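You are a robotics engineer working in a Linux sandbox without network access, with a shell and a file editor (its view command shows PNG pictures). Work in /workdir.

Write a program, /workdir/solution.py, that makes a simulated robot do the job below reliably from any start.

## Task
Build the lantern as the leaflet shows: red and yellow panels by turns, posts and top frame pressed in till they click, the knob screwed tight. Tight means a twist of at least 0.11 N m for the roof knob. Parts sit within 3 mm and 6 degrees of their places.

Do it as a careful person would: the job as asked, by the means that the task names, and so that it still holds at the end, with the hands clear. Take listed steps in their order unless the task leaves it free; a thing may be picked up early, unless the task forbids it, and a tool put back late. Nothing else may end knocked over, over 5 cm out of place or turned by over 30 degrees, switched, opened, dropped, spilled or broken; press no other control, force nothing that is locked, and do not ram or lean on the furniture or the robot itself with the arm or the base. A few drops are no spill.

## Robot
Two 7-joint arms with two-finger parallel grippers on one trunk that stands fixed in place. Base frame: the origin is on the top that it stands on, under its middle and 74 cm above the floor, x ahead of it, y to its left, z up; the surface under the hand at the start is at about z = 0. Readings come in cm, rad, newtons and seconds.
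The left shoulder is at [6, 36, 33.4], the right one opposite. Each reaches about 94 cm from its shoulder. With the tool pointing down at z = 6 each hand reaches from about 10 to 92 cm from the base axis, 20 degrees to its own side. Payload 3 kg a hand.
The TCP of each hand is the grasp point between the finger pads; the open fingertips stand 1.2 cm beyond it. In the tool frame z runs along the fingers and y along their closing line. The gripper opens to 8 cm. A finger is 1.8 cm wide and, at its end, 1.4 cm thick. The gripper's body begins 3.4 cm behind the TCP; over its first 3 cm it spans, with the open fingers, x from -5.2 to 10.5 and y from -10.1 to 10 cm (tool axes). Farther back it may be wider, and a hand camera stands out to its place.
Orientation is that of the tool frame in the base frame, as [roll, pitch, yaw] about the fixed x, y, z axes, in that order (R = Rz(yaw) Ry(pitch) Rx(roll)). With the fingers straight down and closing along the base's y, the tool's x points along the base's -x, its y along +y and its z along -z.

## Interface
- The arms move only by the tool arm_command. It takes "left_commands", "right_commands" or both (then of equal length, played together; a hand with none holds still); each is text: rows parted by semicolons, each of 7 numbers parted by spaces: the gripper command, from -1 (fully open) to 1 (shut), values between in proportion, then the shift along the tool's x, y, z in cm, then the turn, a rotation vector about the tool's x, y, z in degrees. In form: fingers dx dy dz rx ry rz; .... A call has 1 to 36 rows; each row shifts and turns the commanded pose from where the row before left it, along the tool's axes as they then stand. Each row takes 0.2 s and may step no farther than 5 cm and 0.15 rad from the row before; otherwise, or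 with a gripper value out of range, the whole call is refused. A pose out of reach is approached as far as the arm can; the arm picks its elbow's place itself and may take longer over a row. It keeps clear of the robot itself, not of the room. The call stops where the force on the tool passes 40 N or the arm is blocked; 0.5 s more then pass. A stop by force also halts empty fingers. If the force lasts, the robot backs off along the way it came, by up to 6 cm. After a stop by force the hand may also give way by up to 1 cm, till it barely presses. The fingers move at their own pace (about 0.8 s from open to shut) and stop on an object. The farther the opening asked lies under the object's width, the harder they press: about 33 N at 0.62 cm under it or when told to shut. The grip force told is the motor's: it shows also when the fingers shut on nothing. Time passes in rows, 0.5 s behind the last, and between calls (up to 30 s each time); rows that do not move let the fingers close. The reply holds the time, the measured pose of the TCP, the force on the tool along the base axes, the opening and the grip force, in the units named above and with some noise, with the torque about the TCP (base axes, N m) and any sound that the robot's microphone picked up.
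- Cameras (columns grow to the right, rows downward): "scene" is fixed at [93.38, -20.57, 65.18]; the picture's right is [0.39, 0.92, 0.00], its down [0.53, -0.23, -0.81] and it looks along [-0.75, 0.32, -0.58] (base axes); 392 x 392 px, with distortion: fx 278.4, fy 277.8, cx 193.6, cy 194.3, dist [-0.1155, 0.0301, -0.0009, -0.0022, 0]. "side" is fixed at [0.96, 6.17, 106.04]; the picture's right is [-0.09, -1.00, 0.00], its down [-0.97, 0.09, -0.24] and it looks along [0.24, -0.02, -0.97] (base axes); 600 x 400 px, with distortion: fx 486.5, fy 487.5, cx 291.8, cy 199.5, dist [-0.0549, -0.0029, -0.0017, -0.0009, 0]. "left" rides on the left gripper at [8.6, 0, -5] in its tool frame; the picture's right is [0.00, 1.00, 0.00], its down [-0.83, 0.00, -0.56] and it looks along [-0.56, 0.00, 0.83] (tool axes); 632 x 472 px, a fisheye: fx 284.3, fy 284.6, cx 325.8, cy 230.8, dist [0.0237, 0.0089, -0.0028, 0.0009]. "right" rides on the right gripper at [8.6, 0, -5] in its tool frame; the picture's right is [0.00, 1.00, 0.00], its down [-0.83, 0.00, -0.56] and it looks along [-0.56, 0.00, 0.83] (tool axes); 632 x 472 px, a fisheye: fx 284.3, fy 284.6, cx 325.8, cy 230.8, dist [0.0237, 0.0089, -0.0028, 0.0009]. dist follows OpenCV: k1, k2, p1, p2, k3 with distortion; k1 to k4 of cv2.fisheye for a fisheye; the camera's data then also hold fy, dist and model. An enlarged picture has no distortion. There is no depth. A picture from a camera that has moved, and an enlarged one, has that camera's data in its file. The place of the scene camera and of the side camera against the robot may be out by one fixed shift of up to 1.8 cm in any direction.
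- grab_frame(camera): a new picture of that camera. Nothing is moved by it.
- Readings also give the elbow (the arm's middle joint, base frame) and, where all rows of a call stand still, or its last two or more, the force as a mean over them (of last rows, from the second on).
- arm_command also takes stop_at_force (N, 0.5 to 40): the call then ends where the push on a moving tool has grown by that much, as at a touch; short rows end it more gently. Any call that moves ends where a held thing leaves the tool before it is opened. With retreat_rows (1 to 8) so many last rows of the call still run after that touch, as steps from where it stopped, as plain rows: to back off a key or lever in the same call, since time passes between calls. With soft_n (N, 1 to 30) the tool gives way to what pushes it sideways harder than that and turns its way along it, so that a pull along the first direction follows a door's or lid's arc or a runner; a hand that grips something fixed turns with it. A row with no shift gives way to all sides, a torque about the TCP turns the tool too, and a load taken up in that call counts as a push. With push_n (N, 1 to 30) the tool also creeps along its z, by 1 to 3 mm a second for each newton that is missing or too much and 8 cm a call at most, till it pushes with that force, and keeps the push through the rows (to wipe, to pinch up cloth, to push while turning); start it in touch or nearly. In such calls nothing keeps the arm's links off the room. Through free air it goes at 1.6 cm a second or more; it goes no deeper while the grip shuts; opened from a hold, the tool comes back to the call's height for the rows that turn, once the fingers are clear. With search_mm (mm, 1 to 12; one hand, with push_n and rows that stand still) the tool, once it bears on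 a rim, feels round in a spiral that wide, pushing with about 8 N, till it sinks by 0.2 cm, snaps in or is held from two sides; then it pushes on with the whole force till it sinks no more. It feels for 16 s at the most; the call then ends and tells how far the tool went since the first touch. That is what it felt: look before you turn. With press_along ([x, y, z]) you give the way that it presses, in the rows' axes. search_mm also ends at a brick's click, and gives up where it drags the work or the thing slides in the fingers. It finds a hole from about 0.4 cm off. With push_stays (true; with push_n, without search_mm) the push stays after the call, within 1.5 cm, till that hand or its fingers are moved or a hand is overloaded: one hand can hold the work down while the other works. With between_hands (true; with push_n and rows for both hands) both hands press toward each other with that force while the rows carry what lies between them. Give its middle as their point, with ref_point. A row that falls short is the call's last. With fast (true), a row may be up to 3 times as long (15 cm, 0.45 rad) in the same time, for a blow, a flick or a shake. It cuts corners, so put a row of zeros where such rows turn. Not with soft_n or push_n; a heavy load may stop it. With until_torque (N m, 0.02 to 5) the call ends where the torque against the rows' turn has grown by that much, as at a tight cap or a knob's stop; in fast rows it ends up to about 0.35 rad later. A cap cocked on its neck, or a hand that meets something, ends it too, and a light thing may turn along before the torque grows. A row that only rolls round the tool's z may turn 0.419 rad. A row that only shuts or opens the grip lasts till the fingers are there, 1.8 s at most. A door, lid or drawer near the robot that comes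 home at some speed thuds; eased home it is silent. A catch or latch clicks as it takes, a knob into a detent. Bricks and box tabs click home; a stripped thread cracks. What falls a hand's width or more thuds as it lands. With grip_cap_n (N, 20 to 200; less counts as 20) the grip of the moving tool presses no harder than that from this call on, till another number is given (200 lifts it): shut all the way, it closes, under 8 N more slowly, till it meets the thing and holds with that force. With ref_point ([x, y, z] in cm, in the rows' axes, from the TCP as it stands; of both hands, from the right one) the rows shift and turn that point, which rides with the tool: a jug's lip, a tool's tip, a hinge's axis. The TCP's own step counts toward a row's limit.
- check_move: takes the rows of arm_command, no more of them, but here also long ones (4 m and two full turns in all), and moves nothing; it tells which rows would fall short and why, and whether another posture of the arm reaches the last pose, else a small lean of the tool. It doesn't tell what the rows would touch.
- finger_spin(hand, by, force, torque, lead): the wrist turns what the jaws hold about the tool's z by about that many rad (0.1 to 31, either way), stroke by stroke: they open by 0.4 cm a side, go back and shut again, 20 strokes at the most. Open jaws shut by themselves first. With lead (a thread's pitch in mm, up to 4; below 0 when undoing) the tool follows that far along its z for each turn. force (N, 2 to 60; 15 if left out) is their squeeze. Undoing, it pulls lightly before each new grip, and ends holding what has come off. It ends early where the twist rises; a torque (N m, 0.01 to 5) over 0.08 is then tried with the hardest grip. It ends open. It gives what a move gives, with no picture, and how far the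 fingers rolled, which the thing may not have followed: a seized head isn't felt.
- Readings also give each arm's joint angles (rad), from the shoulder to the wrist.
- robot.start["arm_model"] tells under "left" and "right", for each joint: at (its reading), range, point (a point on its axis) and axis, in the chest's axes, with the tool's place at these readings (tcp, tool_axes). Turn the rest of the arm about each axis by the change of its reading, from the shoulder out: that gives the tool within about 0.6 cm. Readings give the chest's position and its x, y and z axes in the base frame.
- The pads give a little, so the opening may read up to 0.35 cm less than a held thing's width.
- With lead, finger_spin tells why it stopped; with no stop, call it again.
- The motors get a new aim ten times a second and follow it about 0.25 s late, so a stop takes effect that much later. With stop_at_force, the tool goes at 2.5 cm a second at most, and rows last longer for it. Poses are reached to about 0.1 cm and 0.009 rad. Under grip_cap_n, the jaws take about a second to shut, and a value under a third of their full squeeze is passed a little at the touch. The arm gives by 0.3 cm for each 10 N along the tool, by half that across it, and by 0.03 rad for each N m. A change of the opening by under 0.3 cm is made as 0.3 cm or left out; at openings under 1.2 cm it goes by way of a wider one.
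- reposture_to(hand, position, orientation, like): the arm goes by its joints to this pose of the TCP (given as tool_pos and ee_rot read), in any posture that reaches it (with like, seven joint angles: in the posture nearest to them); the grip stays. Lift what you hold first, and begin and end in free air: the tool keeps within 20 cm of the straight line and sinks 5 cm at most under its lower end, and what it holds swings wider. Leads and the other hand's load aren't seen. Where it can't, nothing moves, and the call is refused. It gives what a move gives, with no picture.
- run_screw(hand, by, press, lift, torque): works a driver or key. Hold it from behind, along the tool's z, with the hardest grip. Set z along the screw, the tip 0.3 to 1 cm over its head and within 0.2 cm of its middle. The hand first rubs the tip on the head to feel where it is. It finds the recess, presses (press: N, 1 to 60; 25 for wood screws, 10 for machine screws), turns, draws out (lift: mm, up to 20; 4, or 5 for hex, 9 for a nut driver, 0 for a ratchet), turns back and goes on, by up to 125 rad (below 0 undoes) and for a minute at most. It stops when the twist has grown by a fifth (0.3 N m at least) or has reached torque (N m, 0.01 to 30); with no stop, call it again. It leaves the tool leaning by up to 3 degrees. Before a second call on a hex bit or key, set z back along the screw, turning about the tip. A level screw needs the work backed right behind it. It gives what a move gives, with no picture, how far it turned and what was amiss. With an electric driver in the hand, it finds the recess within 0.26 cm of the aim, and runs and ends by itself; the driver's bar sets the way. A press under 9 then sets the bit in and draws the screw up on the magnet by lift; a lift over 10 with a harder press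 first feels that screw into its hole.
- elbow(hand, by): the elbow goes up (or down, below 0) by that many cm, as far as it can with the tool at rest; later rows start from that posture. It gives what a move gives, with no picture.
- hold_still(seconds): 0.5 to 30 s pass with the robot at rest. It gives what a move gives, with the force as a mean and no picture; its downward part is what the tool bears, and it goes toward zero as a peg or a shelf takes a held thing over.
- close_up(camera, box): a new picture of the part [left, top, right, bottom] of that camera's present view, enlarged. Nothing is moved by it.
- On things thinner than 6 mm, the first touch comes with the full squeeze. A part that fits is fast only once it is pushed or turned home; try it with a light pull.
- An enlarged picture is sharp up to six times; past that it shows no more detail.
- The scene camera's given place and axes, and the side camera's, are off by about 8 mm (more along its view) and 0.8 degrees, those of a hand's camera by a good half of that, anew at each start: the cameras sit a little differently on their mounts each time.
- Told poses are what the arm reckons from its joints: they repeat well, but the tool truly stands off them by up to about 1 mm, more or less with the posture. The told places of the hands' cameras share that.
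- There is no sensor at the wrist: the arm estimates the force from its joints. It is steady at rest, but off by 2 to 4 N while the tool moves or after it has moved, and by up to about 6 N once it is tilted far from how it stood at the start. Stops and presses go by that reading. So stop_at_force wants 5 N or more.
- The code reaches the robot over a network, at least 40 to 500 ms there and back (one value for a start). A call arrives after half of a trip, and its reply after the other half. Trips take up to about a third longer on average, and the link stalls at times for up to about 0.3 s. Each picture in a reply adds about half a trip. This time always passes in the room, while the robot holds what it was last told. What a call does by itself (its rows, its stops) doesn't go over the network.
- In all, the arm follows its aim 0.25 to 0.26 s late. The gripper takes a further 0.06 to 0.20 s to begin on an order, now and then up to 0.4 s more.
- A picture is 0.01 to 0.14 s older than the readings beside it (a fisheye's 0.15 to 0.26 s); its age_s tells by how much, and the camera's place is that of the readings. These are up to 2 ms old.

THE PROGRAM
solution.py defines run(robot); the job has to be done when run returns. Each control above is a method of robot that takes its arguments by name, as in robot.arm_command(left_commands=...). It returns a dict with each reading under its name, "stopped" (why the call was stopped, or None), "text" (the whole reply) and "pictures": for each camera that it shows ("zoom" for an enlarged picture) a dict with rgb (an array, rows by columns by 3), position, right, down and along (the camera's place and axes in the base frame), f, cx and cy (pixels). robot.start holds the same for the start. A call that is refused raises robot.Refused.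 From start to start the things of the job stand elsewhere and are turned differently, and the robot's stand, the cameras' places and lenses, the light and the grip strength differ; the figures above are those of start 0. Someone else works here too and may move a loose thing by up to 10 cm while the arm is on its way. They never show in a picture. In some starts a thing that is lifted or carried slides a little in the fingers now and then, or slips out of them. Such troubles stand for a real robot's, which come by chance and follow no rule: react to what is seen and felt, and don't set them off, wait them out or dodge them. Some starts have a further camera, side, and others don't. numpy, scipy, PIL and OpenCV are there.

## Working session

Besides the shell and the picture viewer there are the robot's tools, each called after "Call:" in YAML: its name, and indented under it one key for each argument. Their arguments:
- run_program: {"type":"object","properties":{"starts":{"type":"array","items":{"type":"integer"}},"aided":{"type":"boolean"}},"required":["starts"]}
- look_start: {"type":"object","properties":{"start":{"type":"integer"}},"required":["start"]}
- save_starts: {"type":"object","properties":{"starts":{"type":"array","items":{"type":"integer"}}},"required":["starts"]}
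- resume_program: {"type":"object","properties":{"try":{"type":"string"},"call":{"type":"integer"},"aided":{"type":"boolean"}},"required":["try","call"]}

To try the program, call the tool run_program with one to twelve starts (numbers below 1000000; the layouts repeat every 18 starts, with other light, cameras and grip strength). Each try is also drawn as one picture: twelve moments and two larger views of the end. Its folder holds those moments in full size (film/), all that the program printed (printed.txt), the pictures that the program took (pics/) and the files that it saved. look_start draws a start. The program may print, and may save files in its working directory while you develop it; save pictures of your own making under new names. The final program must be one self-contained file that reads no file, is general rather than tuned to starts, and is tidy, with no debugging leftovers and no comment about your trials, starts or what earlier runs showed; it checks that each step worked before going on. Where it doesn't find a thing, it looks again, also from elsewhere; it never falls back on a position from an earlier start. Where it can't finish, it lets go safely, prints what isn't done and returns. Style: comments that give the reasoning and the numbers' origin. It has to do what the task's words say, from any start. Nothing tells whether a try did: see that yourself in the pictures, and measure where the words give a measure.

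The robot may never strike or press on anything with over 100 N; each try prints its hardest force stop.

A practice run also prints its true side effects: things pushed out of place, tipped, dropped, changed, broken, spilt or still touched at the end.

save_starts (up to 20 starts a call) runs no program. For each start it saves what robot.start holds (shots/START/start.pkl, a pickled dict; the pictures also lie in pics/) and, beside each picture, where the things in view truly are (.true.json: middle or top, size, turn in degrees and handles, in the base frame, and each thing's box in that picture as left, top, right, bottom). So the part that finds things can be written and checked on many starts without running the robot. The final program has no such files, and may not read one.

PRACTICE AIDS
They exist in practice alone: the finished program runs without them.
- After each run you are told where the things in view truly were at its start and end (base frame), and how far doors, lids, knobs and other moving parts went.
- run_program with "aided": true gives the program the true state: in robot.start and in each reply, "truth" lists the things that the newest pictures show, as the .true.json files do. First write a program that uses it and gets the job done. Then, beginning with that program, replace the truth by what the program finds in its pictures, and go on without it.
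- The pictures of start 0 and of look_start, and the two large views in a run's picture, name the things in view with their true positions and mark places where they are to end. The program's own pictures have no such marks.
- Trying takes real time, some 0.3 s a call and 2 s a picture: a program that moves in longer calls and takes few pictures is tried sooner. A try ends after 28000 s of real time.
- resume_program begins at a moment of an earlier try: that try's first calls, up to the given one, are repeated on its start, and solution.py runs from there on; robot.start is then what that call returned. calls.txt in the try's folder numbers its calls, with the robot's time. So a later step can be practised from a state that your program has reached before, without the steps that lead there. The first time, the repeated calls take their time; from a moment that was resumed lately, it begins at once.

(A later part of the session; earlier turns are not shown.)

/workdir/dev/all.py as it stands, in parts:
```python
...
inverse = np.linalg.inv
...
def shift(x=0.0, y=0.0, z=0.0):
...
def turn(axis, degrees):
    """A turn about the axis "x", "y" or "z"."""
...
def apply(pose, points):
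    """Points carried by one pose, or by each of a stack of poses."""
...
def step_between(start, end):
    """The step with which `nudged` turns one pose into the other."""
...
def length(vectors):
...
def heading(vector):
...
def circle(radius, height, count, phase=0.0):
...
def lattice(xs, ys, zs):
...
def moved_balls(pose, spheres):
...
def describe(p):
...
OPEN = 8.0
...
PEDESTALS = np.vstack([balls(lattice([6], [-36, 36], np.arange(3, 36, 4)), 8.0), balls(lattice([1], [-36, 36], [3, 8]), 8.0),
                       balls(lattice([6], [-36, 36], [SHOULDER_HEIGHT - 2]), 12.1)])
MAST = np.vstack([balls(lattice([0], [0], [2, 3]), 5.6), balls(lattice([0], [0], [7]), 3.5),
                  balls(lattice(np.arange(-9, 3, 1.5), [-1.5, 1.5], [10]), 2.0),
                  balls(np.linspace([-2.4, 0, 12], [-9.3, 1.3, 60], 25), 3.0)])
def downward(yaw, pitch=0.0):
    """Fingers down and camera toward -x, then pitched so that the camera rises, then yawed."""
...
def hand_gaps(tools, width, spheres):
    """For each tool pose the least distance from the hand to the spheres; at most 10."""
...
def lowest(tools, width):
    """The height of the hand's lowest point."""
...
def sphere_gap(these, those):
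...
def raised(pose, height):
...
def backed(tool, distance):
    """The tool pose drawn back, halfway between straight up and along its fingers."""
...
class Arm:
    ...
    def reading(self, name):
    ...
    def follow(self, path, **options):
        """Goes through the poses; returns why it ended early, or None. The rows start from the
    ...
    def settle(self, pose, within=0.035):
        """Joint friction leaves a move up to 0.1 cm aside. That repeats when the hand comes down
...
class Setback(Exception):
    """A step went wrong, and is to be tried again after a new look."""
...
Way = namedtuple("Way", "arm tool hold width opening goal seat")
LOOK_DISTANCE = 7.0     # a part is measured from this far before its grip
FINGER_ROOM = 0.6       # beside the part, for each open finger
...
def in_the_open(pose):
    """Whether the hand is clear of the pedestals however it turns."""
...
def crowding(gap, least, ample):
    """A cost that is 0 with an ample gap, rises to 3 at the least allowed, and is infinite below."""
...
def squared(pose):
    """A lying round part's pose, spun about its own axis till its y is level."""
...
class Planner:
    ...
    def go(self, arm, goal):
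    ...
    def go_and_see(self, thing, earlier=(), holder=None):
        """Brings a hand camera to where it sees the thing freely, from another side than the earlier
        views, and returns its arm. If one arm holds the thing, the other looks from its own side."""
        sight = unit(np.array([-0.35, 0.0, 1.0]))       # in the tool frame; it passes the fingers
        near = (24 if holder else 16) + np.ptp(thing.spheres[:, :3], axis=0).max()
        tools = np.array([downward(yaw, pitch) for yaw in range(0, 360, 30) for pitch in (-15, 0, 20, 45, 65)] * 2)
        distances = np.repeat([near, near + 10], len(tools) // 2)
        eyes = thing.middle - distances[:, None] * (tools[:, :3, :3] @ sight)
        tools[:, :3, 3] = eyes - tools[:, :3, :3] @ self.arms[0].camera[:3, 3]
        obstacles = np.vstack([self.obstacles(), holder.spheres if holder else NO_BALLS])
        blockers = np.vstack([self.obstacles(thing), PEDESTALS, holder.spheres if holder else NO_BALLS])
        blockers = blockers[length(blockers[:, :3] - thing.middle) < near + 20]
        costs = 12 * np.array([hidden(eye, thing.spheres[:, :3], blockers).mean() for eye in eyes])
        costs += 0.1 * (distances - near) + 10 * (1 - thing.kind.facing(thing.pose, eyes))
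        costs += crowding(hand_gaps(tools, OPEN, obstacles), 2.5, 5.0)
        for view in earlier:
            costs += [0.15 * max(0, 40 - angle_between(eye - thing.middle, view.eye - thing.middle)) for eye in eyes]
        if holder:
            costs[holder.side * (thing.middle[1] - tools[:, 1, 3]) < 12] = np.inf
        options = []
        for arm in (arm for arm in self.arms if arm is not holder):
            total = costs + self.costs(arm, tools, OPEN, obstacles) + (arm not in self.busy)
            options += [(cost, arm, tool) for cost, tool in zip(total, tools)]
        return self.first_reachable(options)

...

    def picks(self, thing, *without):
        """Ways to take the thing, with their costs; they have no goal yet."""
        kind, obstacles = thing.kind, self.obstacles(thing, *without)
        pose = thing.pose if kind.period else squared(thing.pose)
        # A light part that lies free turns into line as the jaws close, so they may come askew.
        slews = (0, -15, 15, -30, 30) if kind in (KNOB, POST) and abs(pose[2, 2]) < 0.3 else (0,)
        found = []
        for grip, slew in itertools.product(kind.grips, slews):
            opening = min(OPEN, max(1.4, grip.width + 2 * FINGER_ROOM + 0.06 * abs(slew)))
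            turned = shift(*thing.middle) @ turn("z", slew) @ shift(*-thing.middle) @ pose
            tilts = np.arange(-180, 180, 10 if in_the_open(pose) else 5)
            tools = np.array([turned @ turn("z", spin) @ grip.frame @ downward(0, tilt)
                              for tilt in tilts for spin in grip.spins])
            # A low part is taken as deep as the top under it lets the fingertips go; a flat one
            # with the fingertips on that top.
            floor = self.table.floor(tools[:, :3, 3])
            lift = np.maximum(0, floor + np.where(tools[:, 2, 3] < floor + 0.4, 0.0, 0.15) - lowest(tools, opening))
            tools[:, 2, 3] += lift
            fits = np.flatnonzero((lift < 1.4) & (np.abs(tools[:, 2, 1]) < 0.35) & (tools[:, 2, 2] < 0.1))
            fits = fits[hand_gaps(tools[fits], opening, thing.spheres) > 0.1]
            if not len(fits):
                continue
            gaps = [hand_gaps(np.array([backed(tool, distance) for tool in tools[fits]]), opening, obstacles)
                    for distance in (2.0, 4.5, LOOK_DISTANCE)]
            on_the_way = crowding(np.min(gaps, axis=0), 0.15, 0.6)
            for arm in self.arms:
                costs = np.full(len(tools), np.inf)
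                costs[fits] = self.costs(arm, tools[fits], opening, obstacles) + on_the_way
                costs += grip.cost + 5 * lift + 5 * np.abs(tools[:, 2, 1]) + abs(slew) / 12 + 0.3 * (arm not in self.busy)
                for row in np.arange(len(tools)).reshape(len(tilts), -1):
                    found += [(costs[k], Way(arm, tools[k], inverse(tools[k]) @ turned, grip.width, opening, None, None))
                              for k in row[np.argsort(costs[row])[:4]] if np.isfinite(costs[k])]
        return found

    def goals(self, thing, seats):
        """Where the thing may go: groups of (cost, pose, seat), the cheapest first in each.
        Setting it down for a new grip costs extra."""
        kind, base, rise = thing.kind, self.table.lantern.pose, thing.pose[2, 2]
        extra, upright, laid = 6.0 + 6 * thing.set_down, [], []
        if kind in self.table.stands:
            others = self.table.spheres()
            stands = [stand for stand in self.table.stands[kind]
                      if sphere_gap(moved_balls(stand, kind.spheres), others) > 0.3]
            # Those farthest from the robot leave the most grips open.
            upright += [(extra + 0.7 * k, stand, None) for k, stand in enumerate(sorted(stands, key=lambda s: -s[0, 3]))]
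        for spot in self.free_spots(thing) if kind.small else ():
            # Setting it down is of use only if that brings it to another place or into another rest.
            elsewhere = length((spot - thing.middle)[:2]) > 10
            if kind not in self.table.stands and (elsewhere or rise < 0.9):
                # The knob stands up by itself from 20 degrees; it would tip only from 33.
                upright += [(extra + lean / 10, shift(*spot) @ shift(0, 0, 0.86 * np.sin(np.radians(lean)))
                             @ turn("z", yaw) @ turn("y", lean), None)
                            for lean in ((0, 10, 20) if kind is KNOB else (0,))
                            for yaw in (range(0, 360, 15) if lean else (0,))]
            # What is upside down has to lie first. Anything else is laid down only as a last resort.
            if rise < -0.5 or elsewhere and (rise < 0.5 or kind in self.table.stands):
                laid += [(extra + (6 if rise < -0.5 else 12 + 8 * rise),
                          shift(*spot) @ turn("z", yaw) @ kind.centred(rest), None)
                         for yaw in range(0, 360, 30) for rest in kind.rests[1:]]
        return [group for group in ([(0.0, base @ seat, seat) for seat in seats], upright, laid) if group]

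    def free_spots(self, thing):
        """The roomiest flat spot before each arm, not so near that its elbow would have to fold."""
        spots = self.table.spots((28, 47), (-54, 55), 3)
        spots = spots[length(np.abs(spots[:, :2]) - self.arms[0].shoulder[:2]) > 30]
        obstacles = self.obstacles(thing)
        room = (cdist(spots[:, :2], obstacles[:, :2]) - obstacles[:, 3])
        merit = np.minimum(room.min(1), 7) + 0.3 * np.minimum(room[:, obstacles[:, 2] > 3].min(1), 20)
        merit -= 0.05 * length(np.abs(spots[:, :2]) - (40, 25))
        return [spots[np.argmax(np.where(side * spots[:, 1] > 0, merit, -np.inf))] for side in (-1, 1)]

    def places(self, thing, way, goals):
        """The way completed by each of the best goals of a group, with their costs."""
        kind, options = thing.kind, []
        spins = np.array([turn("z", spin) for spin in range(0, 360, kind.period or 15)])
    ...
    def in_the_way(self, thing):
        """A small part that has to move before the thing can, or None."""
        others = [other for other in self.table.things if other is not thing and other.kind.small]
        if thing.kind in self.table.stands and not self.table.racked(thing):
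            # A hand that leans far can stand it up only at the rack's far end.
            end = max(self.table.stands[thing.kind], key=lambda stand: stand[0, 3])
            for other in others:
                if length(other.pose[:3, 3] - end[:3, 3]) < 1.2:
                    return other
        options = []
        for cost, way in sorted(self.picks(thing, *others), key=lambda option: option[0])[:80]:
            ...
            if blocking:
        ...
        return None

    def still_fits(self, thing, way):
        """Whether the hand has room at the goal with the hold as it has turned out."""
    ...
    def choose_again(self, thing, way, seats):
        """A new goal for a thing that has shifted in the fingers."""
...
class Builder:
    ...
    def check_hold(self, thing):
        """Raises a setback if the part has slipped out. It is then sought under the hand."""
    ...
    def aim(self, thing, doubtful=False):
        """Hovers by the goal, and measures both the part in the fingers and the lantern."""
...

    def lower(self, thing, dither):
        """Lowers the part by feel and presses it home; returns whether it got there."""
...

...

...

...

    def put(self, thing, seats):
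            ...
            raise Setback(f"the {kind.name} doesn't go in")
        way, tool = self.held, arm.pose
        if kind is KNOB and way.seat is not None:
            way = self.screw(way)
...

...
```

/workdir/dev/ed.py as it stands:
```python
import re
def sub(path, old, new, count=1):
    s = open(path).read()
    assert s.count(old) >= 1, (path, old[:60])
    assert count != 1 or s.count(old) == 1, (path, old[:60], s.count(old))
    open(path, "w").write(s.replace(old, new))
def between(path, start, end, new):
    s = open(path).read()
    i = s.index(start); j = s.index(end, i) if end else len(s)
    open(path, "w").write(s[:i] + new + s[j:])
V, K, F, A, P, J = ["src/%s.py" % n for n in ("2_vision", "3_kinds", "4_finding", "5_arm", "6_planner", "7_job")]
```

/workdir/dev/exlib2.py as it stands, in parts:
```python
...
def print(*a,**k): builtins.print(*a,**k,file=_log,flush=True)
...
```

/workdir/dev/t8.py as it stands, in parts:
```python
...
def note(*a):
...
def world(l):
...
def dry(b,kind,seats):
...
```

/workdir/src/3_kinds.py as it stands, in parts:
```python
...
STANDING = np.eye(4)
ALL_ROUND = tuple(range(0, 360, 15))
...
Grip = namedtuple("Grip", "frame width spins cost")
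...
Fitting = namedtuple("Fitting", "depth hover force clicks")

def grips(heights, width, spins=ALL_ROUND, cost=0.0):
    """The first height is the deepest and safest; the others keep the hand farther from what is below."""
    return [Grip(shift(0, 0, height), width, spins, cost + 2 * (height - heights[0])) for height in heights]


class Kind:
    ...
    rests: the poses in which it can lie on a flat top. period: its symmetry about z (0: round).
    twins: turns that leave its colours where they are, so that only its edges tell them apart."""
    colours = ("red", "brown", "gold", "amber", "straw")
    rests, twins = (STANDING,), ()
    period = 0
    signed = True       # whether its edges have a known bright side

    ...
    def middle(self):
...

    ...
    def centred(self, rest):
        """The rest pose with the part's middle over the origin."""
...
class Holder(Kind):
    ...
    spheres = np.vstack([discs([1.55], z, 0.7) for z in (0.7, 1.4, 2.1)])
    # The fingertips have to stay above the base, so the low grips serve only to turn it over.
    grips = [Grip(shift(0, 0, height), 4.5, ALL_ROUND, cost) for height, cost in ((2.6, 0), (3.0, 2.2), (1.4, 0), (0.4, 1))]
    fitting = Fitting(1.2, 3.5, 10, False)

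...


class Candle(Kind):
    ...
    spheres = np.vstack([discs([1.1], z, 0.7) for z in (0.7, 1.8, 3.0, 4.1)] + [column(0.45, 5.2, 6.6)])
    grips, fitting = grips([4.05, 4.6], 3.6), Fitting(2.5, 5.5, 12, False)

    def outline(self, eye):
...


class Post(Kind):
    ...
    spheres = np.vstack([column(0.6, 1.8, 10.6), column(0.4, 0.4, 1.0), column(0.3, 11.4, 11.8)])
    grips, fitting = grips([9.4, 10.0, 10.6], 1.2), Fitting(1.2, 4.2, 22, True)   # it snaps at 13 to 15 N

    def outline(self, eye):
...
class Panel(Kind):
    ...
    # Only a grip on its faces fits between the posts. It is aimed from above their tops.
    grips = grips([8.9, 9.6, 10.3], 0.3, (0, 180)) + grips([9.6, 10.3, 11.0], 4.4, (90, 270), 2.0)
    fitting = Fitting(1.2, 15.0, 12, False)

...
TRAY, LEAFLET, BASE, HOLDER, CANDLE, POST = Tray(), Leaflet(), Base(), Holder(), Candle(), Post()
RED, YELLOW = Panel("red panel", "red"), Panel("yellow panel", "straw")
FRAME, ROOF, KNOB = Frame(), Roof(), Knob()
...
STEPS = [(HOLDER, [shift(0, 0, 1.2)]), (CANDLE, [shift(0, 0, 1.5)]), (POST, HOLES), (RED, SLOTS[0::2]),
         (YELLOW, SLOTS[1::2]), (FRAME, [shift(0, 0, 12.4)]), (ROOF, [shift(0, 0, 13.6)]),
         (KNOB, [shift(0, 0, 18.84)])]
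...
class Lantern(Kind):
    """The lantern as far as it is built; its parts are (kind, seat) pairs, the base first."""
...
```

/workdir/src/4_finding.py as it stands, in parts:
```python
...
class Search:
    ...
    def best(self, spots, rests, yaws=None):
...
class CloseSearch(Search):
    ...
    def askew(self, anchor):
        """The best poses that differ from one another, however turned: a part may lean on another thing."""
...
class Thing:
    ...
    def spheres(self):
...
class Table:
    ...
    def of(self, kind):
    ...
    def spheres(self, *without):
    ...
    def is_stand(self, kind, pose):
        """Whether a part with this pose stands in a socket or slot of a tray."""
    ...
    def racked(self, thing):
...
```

```bash
cd /workdir && cat > /tmp/e2.py <<'E'
exec(open("dev/ed.py").read())
# spare grips
sub(K,'''def grips(heights, width, spins=ALL_ROUND, cost=0.0):
    """The first height is the deepest and safest; the others keep the hand farther from what is below."""
    return [Grip(shift(0, 0, height), width, spins, cost + 2 * (height - heights[0])) for height in heights]
''','''def grips(heights, width, spins=ALL_ROUND, cost=0.0):
    """The first height is the best. Higher ones hold less deep, but keep the hand farther from what is below."""
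    return [Grip(shift(0, 0, height), width, spins, cost + np.clip(2 * (height - heights[0]), 0, 3)
                 + 0.3 * max(0, heights[0] - height)) for height in heights]
''')
sub(K,'''    twins: turns that leave its colours where they are, so that only its edges tell them apart."""
    colours = ("red", "brown", "gold", "amber", "straw")
    rests, twins = (STANDING,), ()
''','''    twins: turns that leave its colours where they are, so that only its edges tell them apart.
    spare_grips: further places to take it once it has fallen."""
    colours = ("red", "brown", "gold", "amber", "straw")
    rests, twins, spare_grips = (STANDING,), (), []
''')
sub(K,'''    # The fingertips have to stay above the base, so the low grips serve only to turn it over.
    grips = [Grip(shift(0, 0, height), 4.5, ALL_ROUND, cost) for height, cost in ((2.6, 0), (3.0, 2.2), (1.4, 0), (0.4, 1))]
''','''    # The fingertips have to stay above the base, so the low grips serve only to move or turn it.
    grips = grips([2.6, 1.4, 0.4], 4.5) + grips([3.0], 4.5, cost=2.2)
''')
sub(K,'''    grips, fitting = grips([4.05, 4.6], 3.6), Fitting(2.5, 5.5, 12, False)
''','''    grips, spare_grips = grips([4.05, 4.6], 3.6), grips([2.5, 1.0], 3.6, cost=1.0)
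    fitting = Fitting(2.5, 5.5, 12, False)
''')
sub(K,'''    grips, fitting = grips([9.4, 10.0, 10.6], 1.2), Fitting(1.2, 4.2, 22, True)   # it snaps at 13 to 15 N
''','''    grips, spare_grips = grips([9.4, 10.0, 10.6], 1.2), grips([7.5, 5.0, 2.2], 1.2, cost=2.0)
    fitting = Fitting(1.2, 4.2, 22, True)   # it snaps at 13 to 15 N
''')
sub(K,'''    grips = grips([8.9, 9.6, 10.3], 0.3, (0, 180)) + grips([9.6, 10.3, 11.0], 4.4, (90, 270), 2.0)
''','''    spare_grips = grips([6.5, 4.0, 1.5], 0.3, (0, 180), 2.0) + grips([8.3, 7.0, 5.5, 4.0, 2.5, 1.0], 4.4, (90, 270), 3.0)
    grips = grips([8.9, 9.6, 10.3], 0.3, (0, 180)) + grips([9.6, 10.3, 11.0], 4.4, (90, 270), 2.0)
''')
between(P,'    def picks(self, thing, *without):','    def goals(self','''    def picks(self, thing, *without):
        """Ways to take the thing, with their costs; they have no goal yet."""
        kind, obstacles = thing.kind, self.obstacles(thing, *without)
        obstacles = obstacles[length(obstacles[:, :3] - thing.middle) < 60]
        pose, fallen = thing.pose if kind.period else squared(thing.pose), thing.pose[2, 2] < 0.9
        # A light part that lies free turns into line as the jaws close, so they may come askew.
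        slews = (0, -15, 15, -30, 30) if kind in (KNOB, POST) and abs(pose[2, 2]) < 0.3 else (0,)
        # What lies on another thing may leave the fingertips only 0.3 cm to go past its middle.
        depths = (np.inf, 0.3) if fallen and kind.small else (np.inf,)
        found = []
        for grip, slew, depth in itertools.product(kind.grips + fallen * kind.spare_grips, slews, depths):
            opening = min(OPEN, max(1.4, grip.width + 2 * FINGER_ROOM + 0.06 * abs(slew)))
            turned = shift(*thing.middle) @ turn("z", slew) @ shift(*-thing.middle) @ pose
            spun = np.array([turned @ turn("z", spin) @ grip.frame for spin in grip.spins])
            tilts = np.array([downward(0, tilt) for tilt in range(-180, 180, 10 if in_the_open(pose) else 5)])
            tools = (spun @ tilts[:, None]).reshape(-1, 4, 4)
            # A low part is taken as deep as the top under it lets the fingertips go; a flat one
            # with the fingertips on that top.
            floor = self.table.floor(tools[:, :3, 3])
            floor += 0.15 * (tools[:, 2, 3] > floor + 0.4)
            if tools[0, 2, 3] - depth < floor[0] + 0.2 and np.isfinite(depth):
                continue
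            lift = np.maximum(0, np.maximum(floor, tools[:, 2, 3] - depth) - lowest(tools, opening))
            tools[:, 2, 3] += lift
            slant = np.abs(tools[:, 2, 1])
            fits = np.flatnonzero((lift < 1.4) & (slant < (0.75 if kind.period else 0.35)) & (tools[:, 2, 2] < 0.1))
            fits = fits[hand_gaps(tools[fits], opening, thing.spheres) > 0.1]
            if not len(fits):
                continue
            gaps = [hand_gaps(np.array([backed(tool, distance) for tool in tools[fits]]), opening, obstacles)
                    for distance in (2.0, 4.5, LOOK_DISTANCE)]
            on_the_way = crowding(np.min(gaps, axis=0), 0.15, 0.6)
            for arm in self.arms:
                costs = np.full(len(tools), np.inf)
                costs[fits] = self.costs(arm, tools[fits], opening, obstacles) + on_the_way
                costs += grip.cost + 5 * lift + 5 * slant + abs(slew) / 12 + 0.3 * (arm not in self.busy)
                for row in np.arange(len(tools)).reshape(len(tilts), -1):
                    found += [(costs[k], Way(arm, tools[k], inverse(tools[k]) @ turned, grip.width, opening, None, None))
                              for k in row[np.argsort(costs[row])[:4]] if np.isfinite(costs[k])]
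        return found

''')
between(P,'    def goals(self, thing, seats):','    def free_spots','''    def goals(self, thing, seats):
        """Where the thing may go: groups of (cost, pose, seat), the cheapest first in each.
        Setting it down for a new grip costs extra."""
        kind, extra = thing.kind, 6.0 + 6 * thing.set_down
        spots = self.free_spots(thing) if kind.small else []
        upright = self.stand_goals(thing) if kind in self.table.stands else self.upright_goals(thing, spots)
        # A panel is laid down again only once it can then be stood up.
        lying = [] if seats and self.at_rack_end(thing) else self.lying_goals(thing, spots)
        groups = [[(extra + cost, pose, None) for cost, pose in sorted(group, key=lambda goal: goal[0])]
                  for group in (upright, lying)]
        return [group for group in ([(0.0, self.table.lantern.pose @ seat, seat) for seat in seats], *groups) if group]

    def at_rack_end(self, thing):
        """A panel that lies flat is stood up by a hand that leans far, and that has room only at
        the rack's far end. Returns what stands there, if the thing is such a panel."""
        if isinstance(thing.kind, Panel) and not self.table.racked(thing):
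            end = max(self.table.stands[thing.kind], key=lambda stand: stand[0, 3])
            return next((other for other in self.table.things if self.table.racked(other)
                         and length(other.pose[:3, 3] - end[:3, 3]) < 1.2), None)
        return None

    def stand_goals(self, thing):
        """The rack's free places. Those farthest from the robot leave the most grips open."""
        stands, others = sorted(self.table.stands[thing.kind], key=lambda stand: -stand[0, 3]), self.table.spheres()
        if self.table.racked(thing) and any(other.pose[2, 2] < 0.9 for other in self.table.of(RED) + self.table.of(YELLOW)):
            del stands[0]       # kept for the fallen panel
        free = [stand for stand in stands if sphere_gap(moved_balls(stand, thing.kind.spheres), others) > 0.3]
        return [(0.7 * k, stand) for k, stand in enumerate(free)]

    def upright_goals(self, thing, spots):
        """Standing it on a free spot is of use if it doesn't stand now, or stands elsewhere. The
        knob rights itself from 20 degrees, as it would tip only from 33."""
        leans = [(0, 0)] + [(lean, yaw) for lean in (10, 20) for yaw in ALL_ROUND if thing.kind is KNOB]
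        return [(lean / 10, shift(*spot) @ shift(0, 0, 0.86 * np.sin(np.radians(lean))) @ turn("z", yaw) @ turn("y", lean))
                for spot in spots if thing.pose[2, 2] < 0.9 or length((spot - thing.middle)[:2]) > 10
                for lean, yaw in leans]

    def lying_goals(self, thing, spots):
        """What is upside down has to lie first; anything else is laid down only as a last resort.
        It is laid so that a hand that leans over its top end by 45 degrees can take it up again."""
        kind, rise = thing.kind, thing.pose[2, 2]
        if rise > 0.9 and kind not in self.table.stands:
            return []
        poses = [shift(*spot) @ turn("z", yaw) @ kind.centred(rest)
                 for spot in spots for yaw in range(0, 360, 30) for rest in kind.rests[1:]]
        poses = [pose for pose in poses if length(pose[:3, 3] - thing.pose[:3, 3]) > 4 or pose[:3, 2] @ thing.pose[:3, 2] < 0.7]
        if not poses:
            return []
        tools = np.array([shift(*(pose @ kind.grips[0].frame)[:2, 3], max(pose[2, 3], self.table.floor(pose[None, :3, 3])[0] + 1.6))
                          @ downward(heading(pose[:3, 2]), 45) for pose in poses])
        costs = np.min([self.costs(arm, tools, 5.6, self.obstacles(thing)) for arm in self.arms], axis=0)
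        costs += 4 if rise < -0.5 else 10 + 8 * max(rise, 0)
        return [(cost, pose) for cost, pose in zip(costs, poses) if np.isfinite(cost)]

''')
between(P,'''        if thing.kind in self.table.stands and not self.table.racked(thing):
            # A hand that leans far''','''        options = []
        for cost, way in sorted(self.picks(thing, *others)''','''        if self.at_rack_end(thing):
            return self.at_rack_end(thing)
''')
# feel around
between(J,'    def lower(self, thing, dither):','''        way, tool = self.held, arm.pose
        if kind is KNOB''','''    def lower(self, thing, offsets):
        """Lowers the part by feel and presses it home; returns whether it got there. Each time
        that it meets the rim instead, it is lifted and tried at the next offset."""
        way, fitting, clicks = self.held, thing.kind.fitting, self.link.clicks
        arm, aimed = way.arm, way.goal @ inverse(way.hold)
        depth = fitting.depth if way.seat is not None else 1.6 * self.table.is_stand(thing.kind, way.goal)

        def above():
            self.check_hold(thing)
            return arm.pose[2, 3] - aimed[2, 3]

        def home():
            if way.seat is None:
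                return above() < 0.6
            return self.link.clicks > clicks if fitting.clicks else abs(above()) < min(0.3, 0.6 * fitting.depth)

        if length(arm.pose[:2, 3] - aimed[:2, 3]) > 1.5:
            arm.follow([raised(aimed, above())])
        if fitting.hover > depth + 3:
            arm.settle(raised(aimed, fitting.hover - 0.5), 0.05)
        for offset in offsets:
            tool = shift(*way.goal[:3, :3] @ offset) @ aimed
            if not arm.follow([raised(tool, depth + 0.4)], stop_at_force=8):
                arm.settle(raised(tool, depth + 0.4))
                arm.follow([raised(tool, -0.8)], stop_at_force=8)
            note(" touch", above(), offset[:2], step_between(tool, arm.pose)[:2], arm.reading("contact_force"))  #DEV
            if not home() and -0.3 < above() < depth - 0.12:
                # It has found the chamfer, so a firm push can only bring it home.
                arm.follow([raised(arm.pose, -above() - 1.5)], stop_at_force=fitting.force)
                arm.rest()
                note(" pressed", above(), step_between(tool, arm.pose)[:2], arm.reading("contact_force"), self.link.clicks)  #DEV
            if home() or not 0.1 < above() < depth + 0.4:
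                break
            arm.follow([raised(arm.pose, depth + 1.0 - above())])
        return home()

    def put(self, thing, seats):
        """Brings the held part to its goal and lets go. The offsets that it tries are steps of about
        the play that the parts have; a panel has the least of it across its faces."""
        arm, kind = self.held.arm, thing.kind
        for misses, along in enumerate((0, 0, 0.15, -0.15)):
            self.aim(thing, doubtful=misses % 2 == 1)
            if not self.planner.still_fits(thing, self.held):
                self.held = self.planner.choose_again(thing, self.held, seats) or self.held
                self.aim(thing)
            if isinstance(kind, Panel):
                offsets = lattice([along], [0, 0.13, -0.13, 0.26, -0.26], [0])
            else:
                offsets = [np.zeros(3), *circle(0.13 + 0.05 * misses, 0, 4, 45 * misses)]
            # A first miss on the lantern, which is measured afresh, more likely comes from a slide.
            if self.lower(thing, offsets if misses or self.held.seat is None else offsets[:1]):
                break
        else:
            raise Setback(f"the {kind.name} doesn't go in")
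''')
E
python3 /tmp/e2.py && cat > dev/t11.py <<'E'
# planner stress test: random fallen parts.  t11.py seed count kinds
exec(open('/workdir/dev/t8.py').read().split("if __name__")[0])
import io,contextlib,time
rng=np.random.default_rng(int(sys.argv[1])); names=sys.argv[3].split(',')
for n in range(int(sys.argv[2])):
    l=int(rng.integers(18)); b=world(l); tb=b.table; kind={k.name[:3] if k is not HOLDER else 'hol':k for k in (HOLDER,CANDLE,POST,RED,YELLOW,KNOB)}[rng.choice(names)]
    done=False
    for k,seats in STEPS:
        stop=int(rng.integers(len(seats))) if k is kind else 99
        for i,s in enumerate(rng.permutation(np.array(seats))):
            th=max(tb.of(k),key=lambda t:t.pose[0,3])
            if i==stop: done=True; break
            tb.things.remove(th); tb.lantern.kind=Lantern((*tb.lantern.kind.parts,(k,s)))
        if done: break
    others=np.vstack([tb.spheres(th),tb.racks,MAST,PEDESTALS])
    while True:
        p=th.middle+(tb.lantern.middle-th.middle)*rng.random()+rng.normal(size=3)*5; p[2]=0; p[0]=max(p[0],18+4*rng.normal())
        rest=kind.rests[1] if kind is not HOLDER or rng.random()<0.4 else kind.twins[0]
        pose=shift(*p)@turn('z',rng.random()*360)@kind.centred(rest)
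        pose=raised(pose,tb.floor(apply(pose,kind.spheres[:,:3])).max())
        for h in np.arange(0,2.5,0.1):
            if sphere_gap(moved_balls(raised(pose,h),kind.spheres),others)>-0.1: break
        else: continue
        if h==0 or kind in (POST,RED,YELLOW): break
    th.pose=raised(pose,h); th.known=True; d=describe(th.pose)
    out=io.StringIO(); t=time.time(); _LOG=out
    with contextlib.redirect_stdout(out): dry(b,kind,seats)
    s=out.getvalue(); print('L%d'%l,kind.name,stop,d,'lantern',tb.lantern.pose[:2,3].round(),'moves',s.count('WAY'),'FAIL' if 'FAIL' in s else '','%.0fs'%(time.time()-t),flush=True)
    if 'FAIL' in s or s.count('WAY')>3 or '-v' in sys.argv: print('\n'.join('      '+r[:150] for r in s.splitlines()[:9]),flush=True)
E
(timeout 500 python3 dev/t11.py 1 14 red,yel -v > /tmp/s1.txt 2>&1 & timeout 500 python3 dev/t11.py 2 14 pos,can,hol,kno -v > /tmp/s2.txt 2>&1; wait; cat /tmp/s1.txt /tmp/s2.txt | cut -c1-160)
```

```text
Traceback (most recent call last):
  File "/workdir/dev/t11.py", line 27, in <module>
    with contextlib.redirect_stdout(out): dry(b,kind,seats)
                                          ~~~^^^^^^^^^^^^^^
  File "<string>", line 35, in dry
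  File "<string>", line 21, in mv
  File "/workdir/dev/all.py", line 1703, in choose
    queue = [(cost + goals[0][0], next(order), 0, way, goals) for cost, way in self.picks(thing) for goals in groups]
                                                                               ~~~~~~~~~~^^^^^^^
  File "/workdir/dev/all.py", line 1570, in picks
    for grip, slew, depth in itertools.product(kind.grips + fallen * kind.spare_grips, slews, depths):
                                                            ~~~~~~~^~~~~~~~~~~~~~~~~~
TypeError: can't multiply sequence by non-int of type 'numpy.bool'
Traceback (most recent call last):
  File "/workdir/dev/t11.py", line 27, in <module>
    with contextlib.redirect_stdout(out): dry(b,kind,seats)
                                          ~~~^^^^^^^^^^^^^^
  File "<string>", line 35, in dry
  File "<string>", line 21, in mv
  File "/workdir/dev/all.py", line 1703, in choose
    queue = [(cost + goals[0][0], next(order), 0, way, goals) for cost, way in self.picks(thing) for goals in groups]
                                                                               ~~~~~~~~~~^^^^^^^
  File "/workdir/dev/all.py", line 1570, in picks
    for grip, slew, depth in itertools.product(kind.grips + fallen * kind.spare_grips, slews, depths):
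                                                            ~~~~~~~^~~~~~~~~~~~~~~~~~
TypeError: can't multiply sequence by non-int of type 'numpy.bool'
```

```bash
cd /workdir && python3 - <<'E'
exec(open("dev/ed.py").read())
sub(P,'itertools.product(kind.grips + fallen * kind.spare_grips, slews, depths)','itertools.product(kind.grips + (kind.spare_grips if fallen else []), slews, depths)')
E
(timeout 500 python3 dev/t11.py 1 14 red,yel -v > /tmp/s1.txt 2>&1 & timeout 500 python3 dev/t11.py 2 14 pos,can,hol,kno -v > /tmp/s2.txt 2>&1; wait; cat /tmp/s1.txt /tmp/s2.txt | cut -c1-160)
```

```text
L8 yellow panel 0 (44.74 25.11 2.05 t90.0 h-86 y139) lantern [34.  7.] moves 2  1s
      yellow p   1 WAY 21.7 left (43.94 35.38 2.95 t0.0 h139 y-86) -> (45.52 40.80 10.90 t90.0 h1 y1) False 4.4
      yellow p   1 WAY 0.5 left (44.62 40.79 9.50 t0.0 h-89 y91) -> (31.22 1.97 10.10 t0.0 h151 y-29) True 0.3
L0 yellow panel 2 (35.45 21.12 2.05 t90.0 h41 y-94) lantern [32.  5.] moves 3  1s
      yellow p   1 WAY 32.5 left (31.28 17.53 3.24 t30.0 h41 y41) -> (40.00 54.00 1.59 t30.0 h-60 y-60) False 4.4
      yellow p   2 WAY 22.5 left (37.95 57.55 1.46 t50.0 h120 y120) -> (41.05 40.68 10.20 t40.0 h1 y-179) False 4.4
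      yellow p   2 WAY 1.3 left (39.99 40.66 9.50 t0.0 h-89 y91) -> (28.97 0.90 10.10 t0.0 h-32 y148) True 0.3
L2 yellow panel 0 (34.80 6.10 2.65 t90.0 h-28 y-163) lantern [36.  1.] moves 2  1s
      yellow p   3 WAY 15.5 left (26.31 10.58 2.65 t10.0 h152 y-28) -> (45.79 35.53 10.20 t80.0 h-1 y-1) False 4.4
      yellow p   3 WAY 0.4 left (45.79 35.53 9.50 t0.0 h-91 y89) -> (33.58 4.99 10.10 t0.0 h32 y-148) True 0.3
L4 yellow panel 2 (37.93 0.90 2.05 t90.0 h-157 y68) lantern [ 39. -11.] moves 0 FAIL 7s
      yellow pNONE (37.93 0.90 2.05 t90.0 h-157 y68)
        in the way None None
      yellow pNONE (37.93 0.90 2.05 t90.0 h-157 y68)
        in the way None None
      yellow pNONE (37.93 0.90 2.05 t90.0 h-157 y68)
        in the way None None
      yellow pNONE (37.93 0.90 2.05 t90.0 h-157 y68)
        in the way None None
      yellow pNONE (37.93 0.90 2.05 t90.0 h-157 y68)
L15 yellow panel 2 (40.38 19.41 2.05 t90.0 h48 y-87) lantern [37. -5.] moves 2  1s
      yellow p  11 WAY 14.4 left (33.95 12.29 2.09 t10.0 h-132 y48) -> (50.32 30.71 10.20 t80.0 h1 y1) False 4.4
      yellow p  11 WAY 0.7 left (50.28 30.71 9.50 t0.0 h91 y-89) -> (42.18 -5.46 10.10 t0.0 h81 y-99) True 0.3
L13 red panel 1 (34.64 13.45 2.05 t90.0 h179 y44) lantern [40. -6.] moves 4  3s
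      red paneNONE (34.64 13.45 2.05 t90.0 h179 y44)
        in the way yellow panel (50.82 30.42 0.60 T0.0 y89.7)
      yellow p  12 WAY 7.5 left (50.82 30.42 9.50 t0.0 h90 y-90) -> (46.62 30.44 9.50 t0.0 h-90 y90) False 0.3
      red pane  13 WAY 32.0 left (35.64 13.42 3.19 t20.0 h-1 y179) -> (36.10 51.75 1.54 t20.0 h30 y-150) False 4.4
      red pane  14 WAY 22.6 left (43.55 56.05 1.46 t50.0 h30 y30) -> (51.88 30.41 10.20 t40.0 h-0 y180) False 4.4
      red pane  14 WAY 1.9 left (50.82 30.42 9.50 t0.0 h90 y-90) -> (42.32 -1.79 10.10 t0.0 h-29 y151) True 0.3
L1 red panel 2 (35.30 31.99 1.85 t90.0 h31 y-104) lantern [41. -0.] moves 2  2s
      red pane  16 WAY 28.0 right (29.31 28.37 2.25 t40.0 h-149 y-149) -> (32.58 37.46 7.60 t50.0 h179 y-1) False 4.4
      red pane  16 WAY 3.4 right (32.98 37.45 9.50 t0.0 h-91 y89) -> (36.10 -0.94 10.10 t0.0 h-81 y99) True 0.3
L12 red panel 1 (26.40 26.58 2.05 t90.0 h170 y35) lantern [32. -1.] moves 6 FAIL 6s
      red paneNONE (26.40 26.58 2.05 t90.0 h170 y35)
        in the way yellow panel (44.56 35.99 0.60 T0.0 y85.6)
      yellow p  18 WAY 8.8 left (44.56 35.99 9.50 t0.0 h86 y-94) -> (40.37 36.31 9.50 t0.0 h86 y-94) False 0.3
      red pane  20 WAY 31.7 right (27.38 26.40 3.02 t5.0 h170 y170) -> (42.25 -44.10 1.37 t5.0 h60 y60) False 4.4
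      red pane  21 WAY 31.7 right (37.95 -51.55 1.35 t0.0 h-75 y60) -> (43.55 -50.05 1.30 t0.0 h15 y150) False 4.4
      red pane  21 WAY 37.2 right (43.55 -50.05 1.20 t0.0 h87 y-30) -> (40.00 -52.10 1.30 t0.0 h27 y-90) False 4.4
      red pane  22 WAY 43.3 right (40.00 -52.10 1.35 t0.0 h27 y-90) -> (43.55 -50.05 1.30 t0.0 h87 y-30) False 4.4
      red pane  23 WAY 49.4 right (43.55 -50.05 1.35 t0.0 h87 y-30) -> (40.00 -52.10 1.30 t0.0 h27 y-90) False 4.4
      FAIL
L15 yellow panel 2 (36.91 7.72 1.85 t90.0 h2 y-133) lantern [37. -5.] moves 2  1s
      yellow p  24 WAY 15.0 left (28.62 7.40 2.09 t10.0 h-178 y2) -> (50.52 30.71 8.90 t80.0 h1 y1) False 4.4
      yellow p  24 WAY 0.7 left (50.28 30.71 9.50 t0.0 h91 y-89) -> (42.18 -5.46 10.10 t0.0 h81 y-99) True 0.3
L4 yellow panel 1 (45.97 5.11 2.65 t90.0 h51 y-84) lantern [ 39. -11.] moves 3  2s
      yellow p  25 WAY 28.8 left (42.50 0.84 3.69 t10.0 h51 y-129) -> (40.00 48.00 1.44 t10.0 h-60 y120) False 4.4
      yellow p  26 WAY 22.7 left (37.95 51.55 1.46 t50.0 h120 y120) -> (51.71 25.35 10.20 t40.0 h-0 y180) False 4.4
      yellow p  26 WAY 0.6 left (50.65 25.35 9.50 t0.0 h90 y-90) -> (36.72 -6.04 10.10 t0.0 h-149 y31) True 0.3
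L11 red panel 0 (31.88 33.24 1.95 t90.0 h-174 y51) lantern [36.  6.] moves 5  4s
      red paneNONE (31.88 33.24 1.95 t90.0 h-174 y51)
        in the way yellow panel (50.20 40.67 0.60 T0.0 y90.5)
      yellow p  27 WAY 7.5 left (50.20 40.67 9.50 t0.0 h-89 y91) -> (46.00 40.64 9.50 t0.0 h-89 y91) False 0.3
      red paneNONE (31.88 33.24 1.95 t90.0 h-174 y51)
        in the way red panel (33.40 40.52 0.60 T0.0 y90.5)
      red pane  28 WAY 30.6 left (33.40 40.52 9.50 t60.0 h91 y91) -> (35.70 56.94 2.20 t30.0 h60 y-120) False 0.3
      red pane  29 WAY 32.6 left (34.37 33.50 2.85 t0.0 h123 y6) -> (43.00 54.00 1.30 t0.0 h117 y0) False 4.4
      red pane  30 WAY 23.7 left (50.10 54.00 1.65 t40.0 h0 y-0) -> (51.45 40.69 10.20 t50.0 h1 y-179) False 4.4
      red pane  30 WAY 1.5 left (50.20 40.67 9.50 t0.0 h-89 y91) -> (38.79 10.11 10.10 t0.0 h151 y-29) True 0.3
L17 yellow panel 1 (26.72 5.08 1.85 t90.0 h-46 y179) lantern [28. -5.] moves 2  2s
      yellow p  31 WAY 17.3 left (20.96 11.06 2.02 t5.0 h134 y-46) -> (40.61 30.52 8.90 t85.0 h1 y1) False 4.4
      yellow p  32 WAY 1.3 left (40.43 30.51 9.50 t0.0 h-89 y91) -> (33.00 -4.80 10.10 t0.0 h97 y-83) True 0.3
L17 red panel 1 (21.86 5.67 1.85 t90.0 h-76 y149) lantern [28. -5.] moves 3  3s
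      red paneNONE (21.86 5.67 1.85 t90.0 h-76 y149)
        in the way yellow panel (40.43 30.51 0.60 T0.0 y90.6)
      yellow p  33 WAY 9.4 left (40.43 30.51 10.20 t20.0 h1 y-179) -> (36.23 30.47 10.20 t20.0 h1 y-179) False 4.4
      red pane  34 WAY 28.4 left (20.93 9.56 2.94 t15.0 h104 y-76) -> (41.53 30.53 4.60 t75.0 h1 y1) False 4.4
      red pane  35 WAY 2.5 left (40.43 30.51 9.50 t0.0 h-89 y91) -> (29.87 -0.66 10.10 t0.0 h157 y-23) True 0.3
L6 yellow panel 1 (31.95 6.15 2.65 t90.0 h-123 y102) lantern [36.  0.] moves 2  1s
      yellow p  35 WAY 20.4 left (37.17 14.21 3.79 t20.0 h57 y-123) -> (46.77 35.56 10.20 t70.0 h0 y0) False 4.4
      yellow p  36 WAY 0.4 left (45.63 35.56 9.50 t0.0 h90 y-90) -> (32.93 4.66 10.10 t0.0 h-147 y33) True 0.3
L15 candle 0 (21.46 -16.73 1.80 t90.0 h-112 y68) lantern [37. -5.] moves 1  1s
      candle     1 WAY 6.0 right (23.00 -12.98 1.83 t55.0 h68 y68) -> (37.07 -4.67 5.55 t35.0 h-39 y141) True 3.6
L15 post 3 (28.21 -38.66 2.40 t90.0 h168 y-12) lantern [37. -5.] moves 1  1s
      post       2 WAY 7.3 right (38.00 -40.70 2.40 t40.0 h-12 y-12) -> (41.71 -8.43 11.20 t50.0 h-24 y156) True 1.2
L15 candle holder 0 (45.73 -10.27 2.25 t90.0 h138 y-42) lantern [37. -5.] moves 2  4s
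      candle h   5 WAY 18.8 right (46.78 -11.20 2.25 t0.0 h138 y-42) -> (37.00 -54.00 2.25 t0.0 h150 y-30) False 4.5
      candle h   6 WAY 7.8 right (38.39 -54.80 2.40 t60.0 h-30 y-30) -> (37.17 -4.56 4.20 t30.0 h36 y-144) True 4.5
L9 candle holder 0 (25.79 9.52 5.20 t0.0 h-22 y158) lantern [27.  6.] moves 2  6s
      candle h  11 WAY 16.3 left (25.79 9.52 4.80 t30.0 h-22 y158) -> (46.87 53.50 2.35 t60.0 h-30 y-30) False 4.5
      candle h  12 WAY 8.0 left (44.61 54.80 2.40 t60.0 h150 y150) -> (27.53 5.95 4.20 t30.0 h16 y-164) True 4.5
L8 knob 0 (30.94 -11.87 1.88 t90.0 h-16 y164) lantern [34.  7.] moves 2  7s
      knob      19 WAY 13.8 right (29.54 -11.47 2.21 t50.0 h164 y164) -> (33.84 -24.09 2.37 t20.0 h30 y-150) False 2.55
      knob      20 WAY 1.2 left (34.00 -24.00 2.05 t0.0 h75 y-105) -> (33.72 6.53 20.29 t0.0 h-149 y31) True 2.55
L4 knob 0 (31.97 -23.56 1.88 t90.0 h-175 y5) lantern [ 39. -11.] moves 3  12s
      knob      22 WAY 28.5 right (33.86 -23.41 2.21 t50.0 h-85 y-85) -> (37.49 -38.53 2.17 t20.0 h-60 y-60) False 3.8
      knob      31 WAY 18.2 right (37.18 -38.90 2.19 t20.0 h30 y-150) -> (36.80 -39.05 2.36 t50.0 h15 y15) False 2.55
      knob      32 WAY 1.2 right (37.00 -39.00 2.05 t0.0 h-90 y90) -> (39.36 -10.52 20.29 t0.0 h31 y-149) True 2.55
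L3 post 1 (34.32 1.95 3.00 t90.0 h-48 y132) lantern [34. -0.] moves 1  2s
      post      34 WAY 6.7 right (28.06 8.96 3.00 t33.2 h156 y132) -> (33.55 -6.38 10.60 t60.0 h-30 y150) True 1.2
L14 candle holder 0 (43.59 -8.31 5.20 t0.0 h38 y-142) lantern [ 35. -10.] moves 2  5s
      candle h  38 WAY 17.6 left (43.59 -8.31 4.80 t30.0 h113 y-67) -> (39.50 48.87 2.35 t60.0 h120 y120) False 4.5
      candle h  39 WAY 12.4 left (40.80 46.61 2.77 t61.1 h-52 y-60) -> (35.09 -10.18 4.20 t30.0 h-158 y22) True 4.5
L0 knob 0 (19.67 -16.42 1.88 t90.0 h168 y-12) lantern [32.  5.] moves 2  22s
      knob      60 WAY 12.2 right (21.09 -16.71 2.21 t50.0 h-12 y-12) -> (39.82 -41.95 1.77 t20.0 h-15 y165) False 2.55
      knob      61 WAY 0.9 right (40.00 -42.00 1.45 t0.0 h30 y-150) -> (31.68 5.33 20.29 t0.0 h-152 y28) True 2.55
L2 knob 0 (21.68 -13.99 1.88 t90.0 h163 y-17) lantern [36.  1.] moves 2  16s
      knob      76 WAY 17.1 right (23.07 -14.43 2.97 t56.4 h-28 y-17) -> (40.69 -48.48 1.76 t25.0 h-15 y165) False 2.55
      knob      76 WAY 0.6 right (40.00 -48.00 1.45 t0.0 h90 y-90) -> (36.34 0.58 20.29 t0.0 h-148 y32) True 2.55
L0 post 1 (17.13 -0.06 3.00 t90.0 h-156 y24) lantern [32.  5.] moves 1  15s
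      post      92 WAY 10.3 right (22.09 1.47 3.00 t20.0 h54 y-126) -> (31.52 -0.66 6.20 t70.0 h-62 y-62) True 1.2
L15 knob 0 (21.08 -7.45 1.28 t90.0 h72 y-108) lantern [37. -5.] moves 2  13s
      knob     104 WAY 12.3 left (20.63 -8.83 1.59 t20.0 h-108 y72) -> (39.85 21.15 2.36 t50.0 h-45 y-45) False 2.55
      knob     105 WAY 0.7 left (40.00 21.00 2.05 t0.0 h60 y-120) -> (37.05 -4.65 20.29 t0.0 h-159 y21) True 2.55
L4 candle holder 0 (34.45 -14.42 4.65 t90.0 h-9 y171) lantern [ 39. -11.] moves 1  3s
      candle h 108 WAY 8.2 right (31.49 -13.93 4.65 t70.0 h171 y171) -> (39.36 -10.52 4.20 t20.0 h16 y-164) True 4.5
L5 candle 0 (42.63 -1.38 4.20 t90.0 h62 y-118) lantern [ 39. -11.] moves 1  1s
      candle   109 WAY 8.0 right (40.45 -5.42 4.20 t20.0 h-118 y62) -> (38.75 -10.63 6.10 t70.0 h119 y119) True 3.6
```

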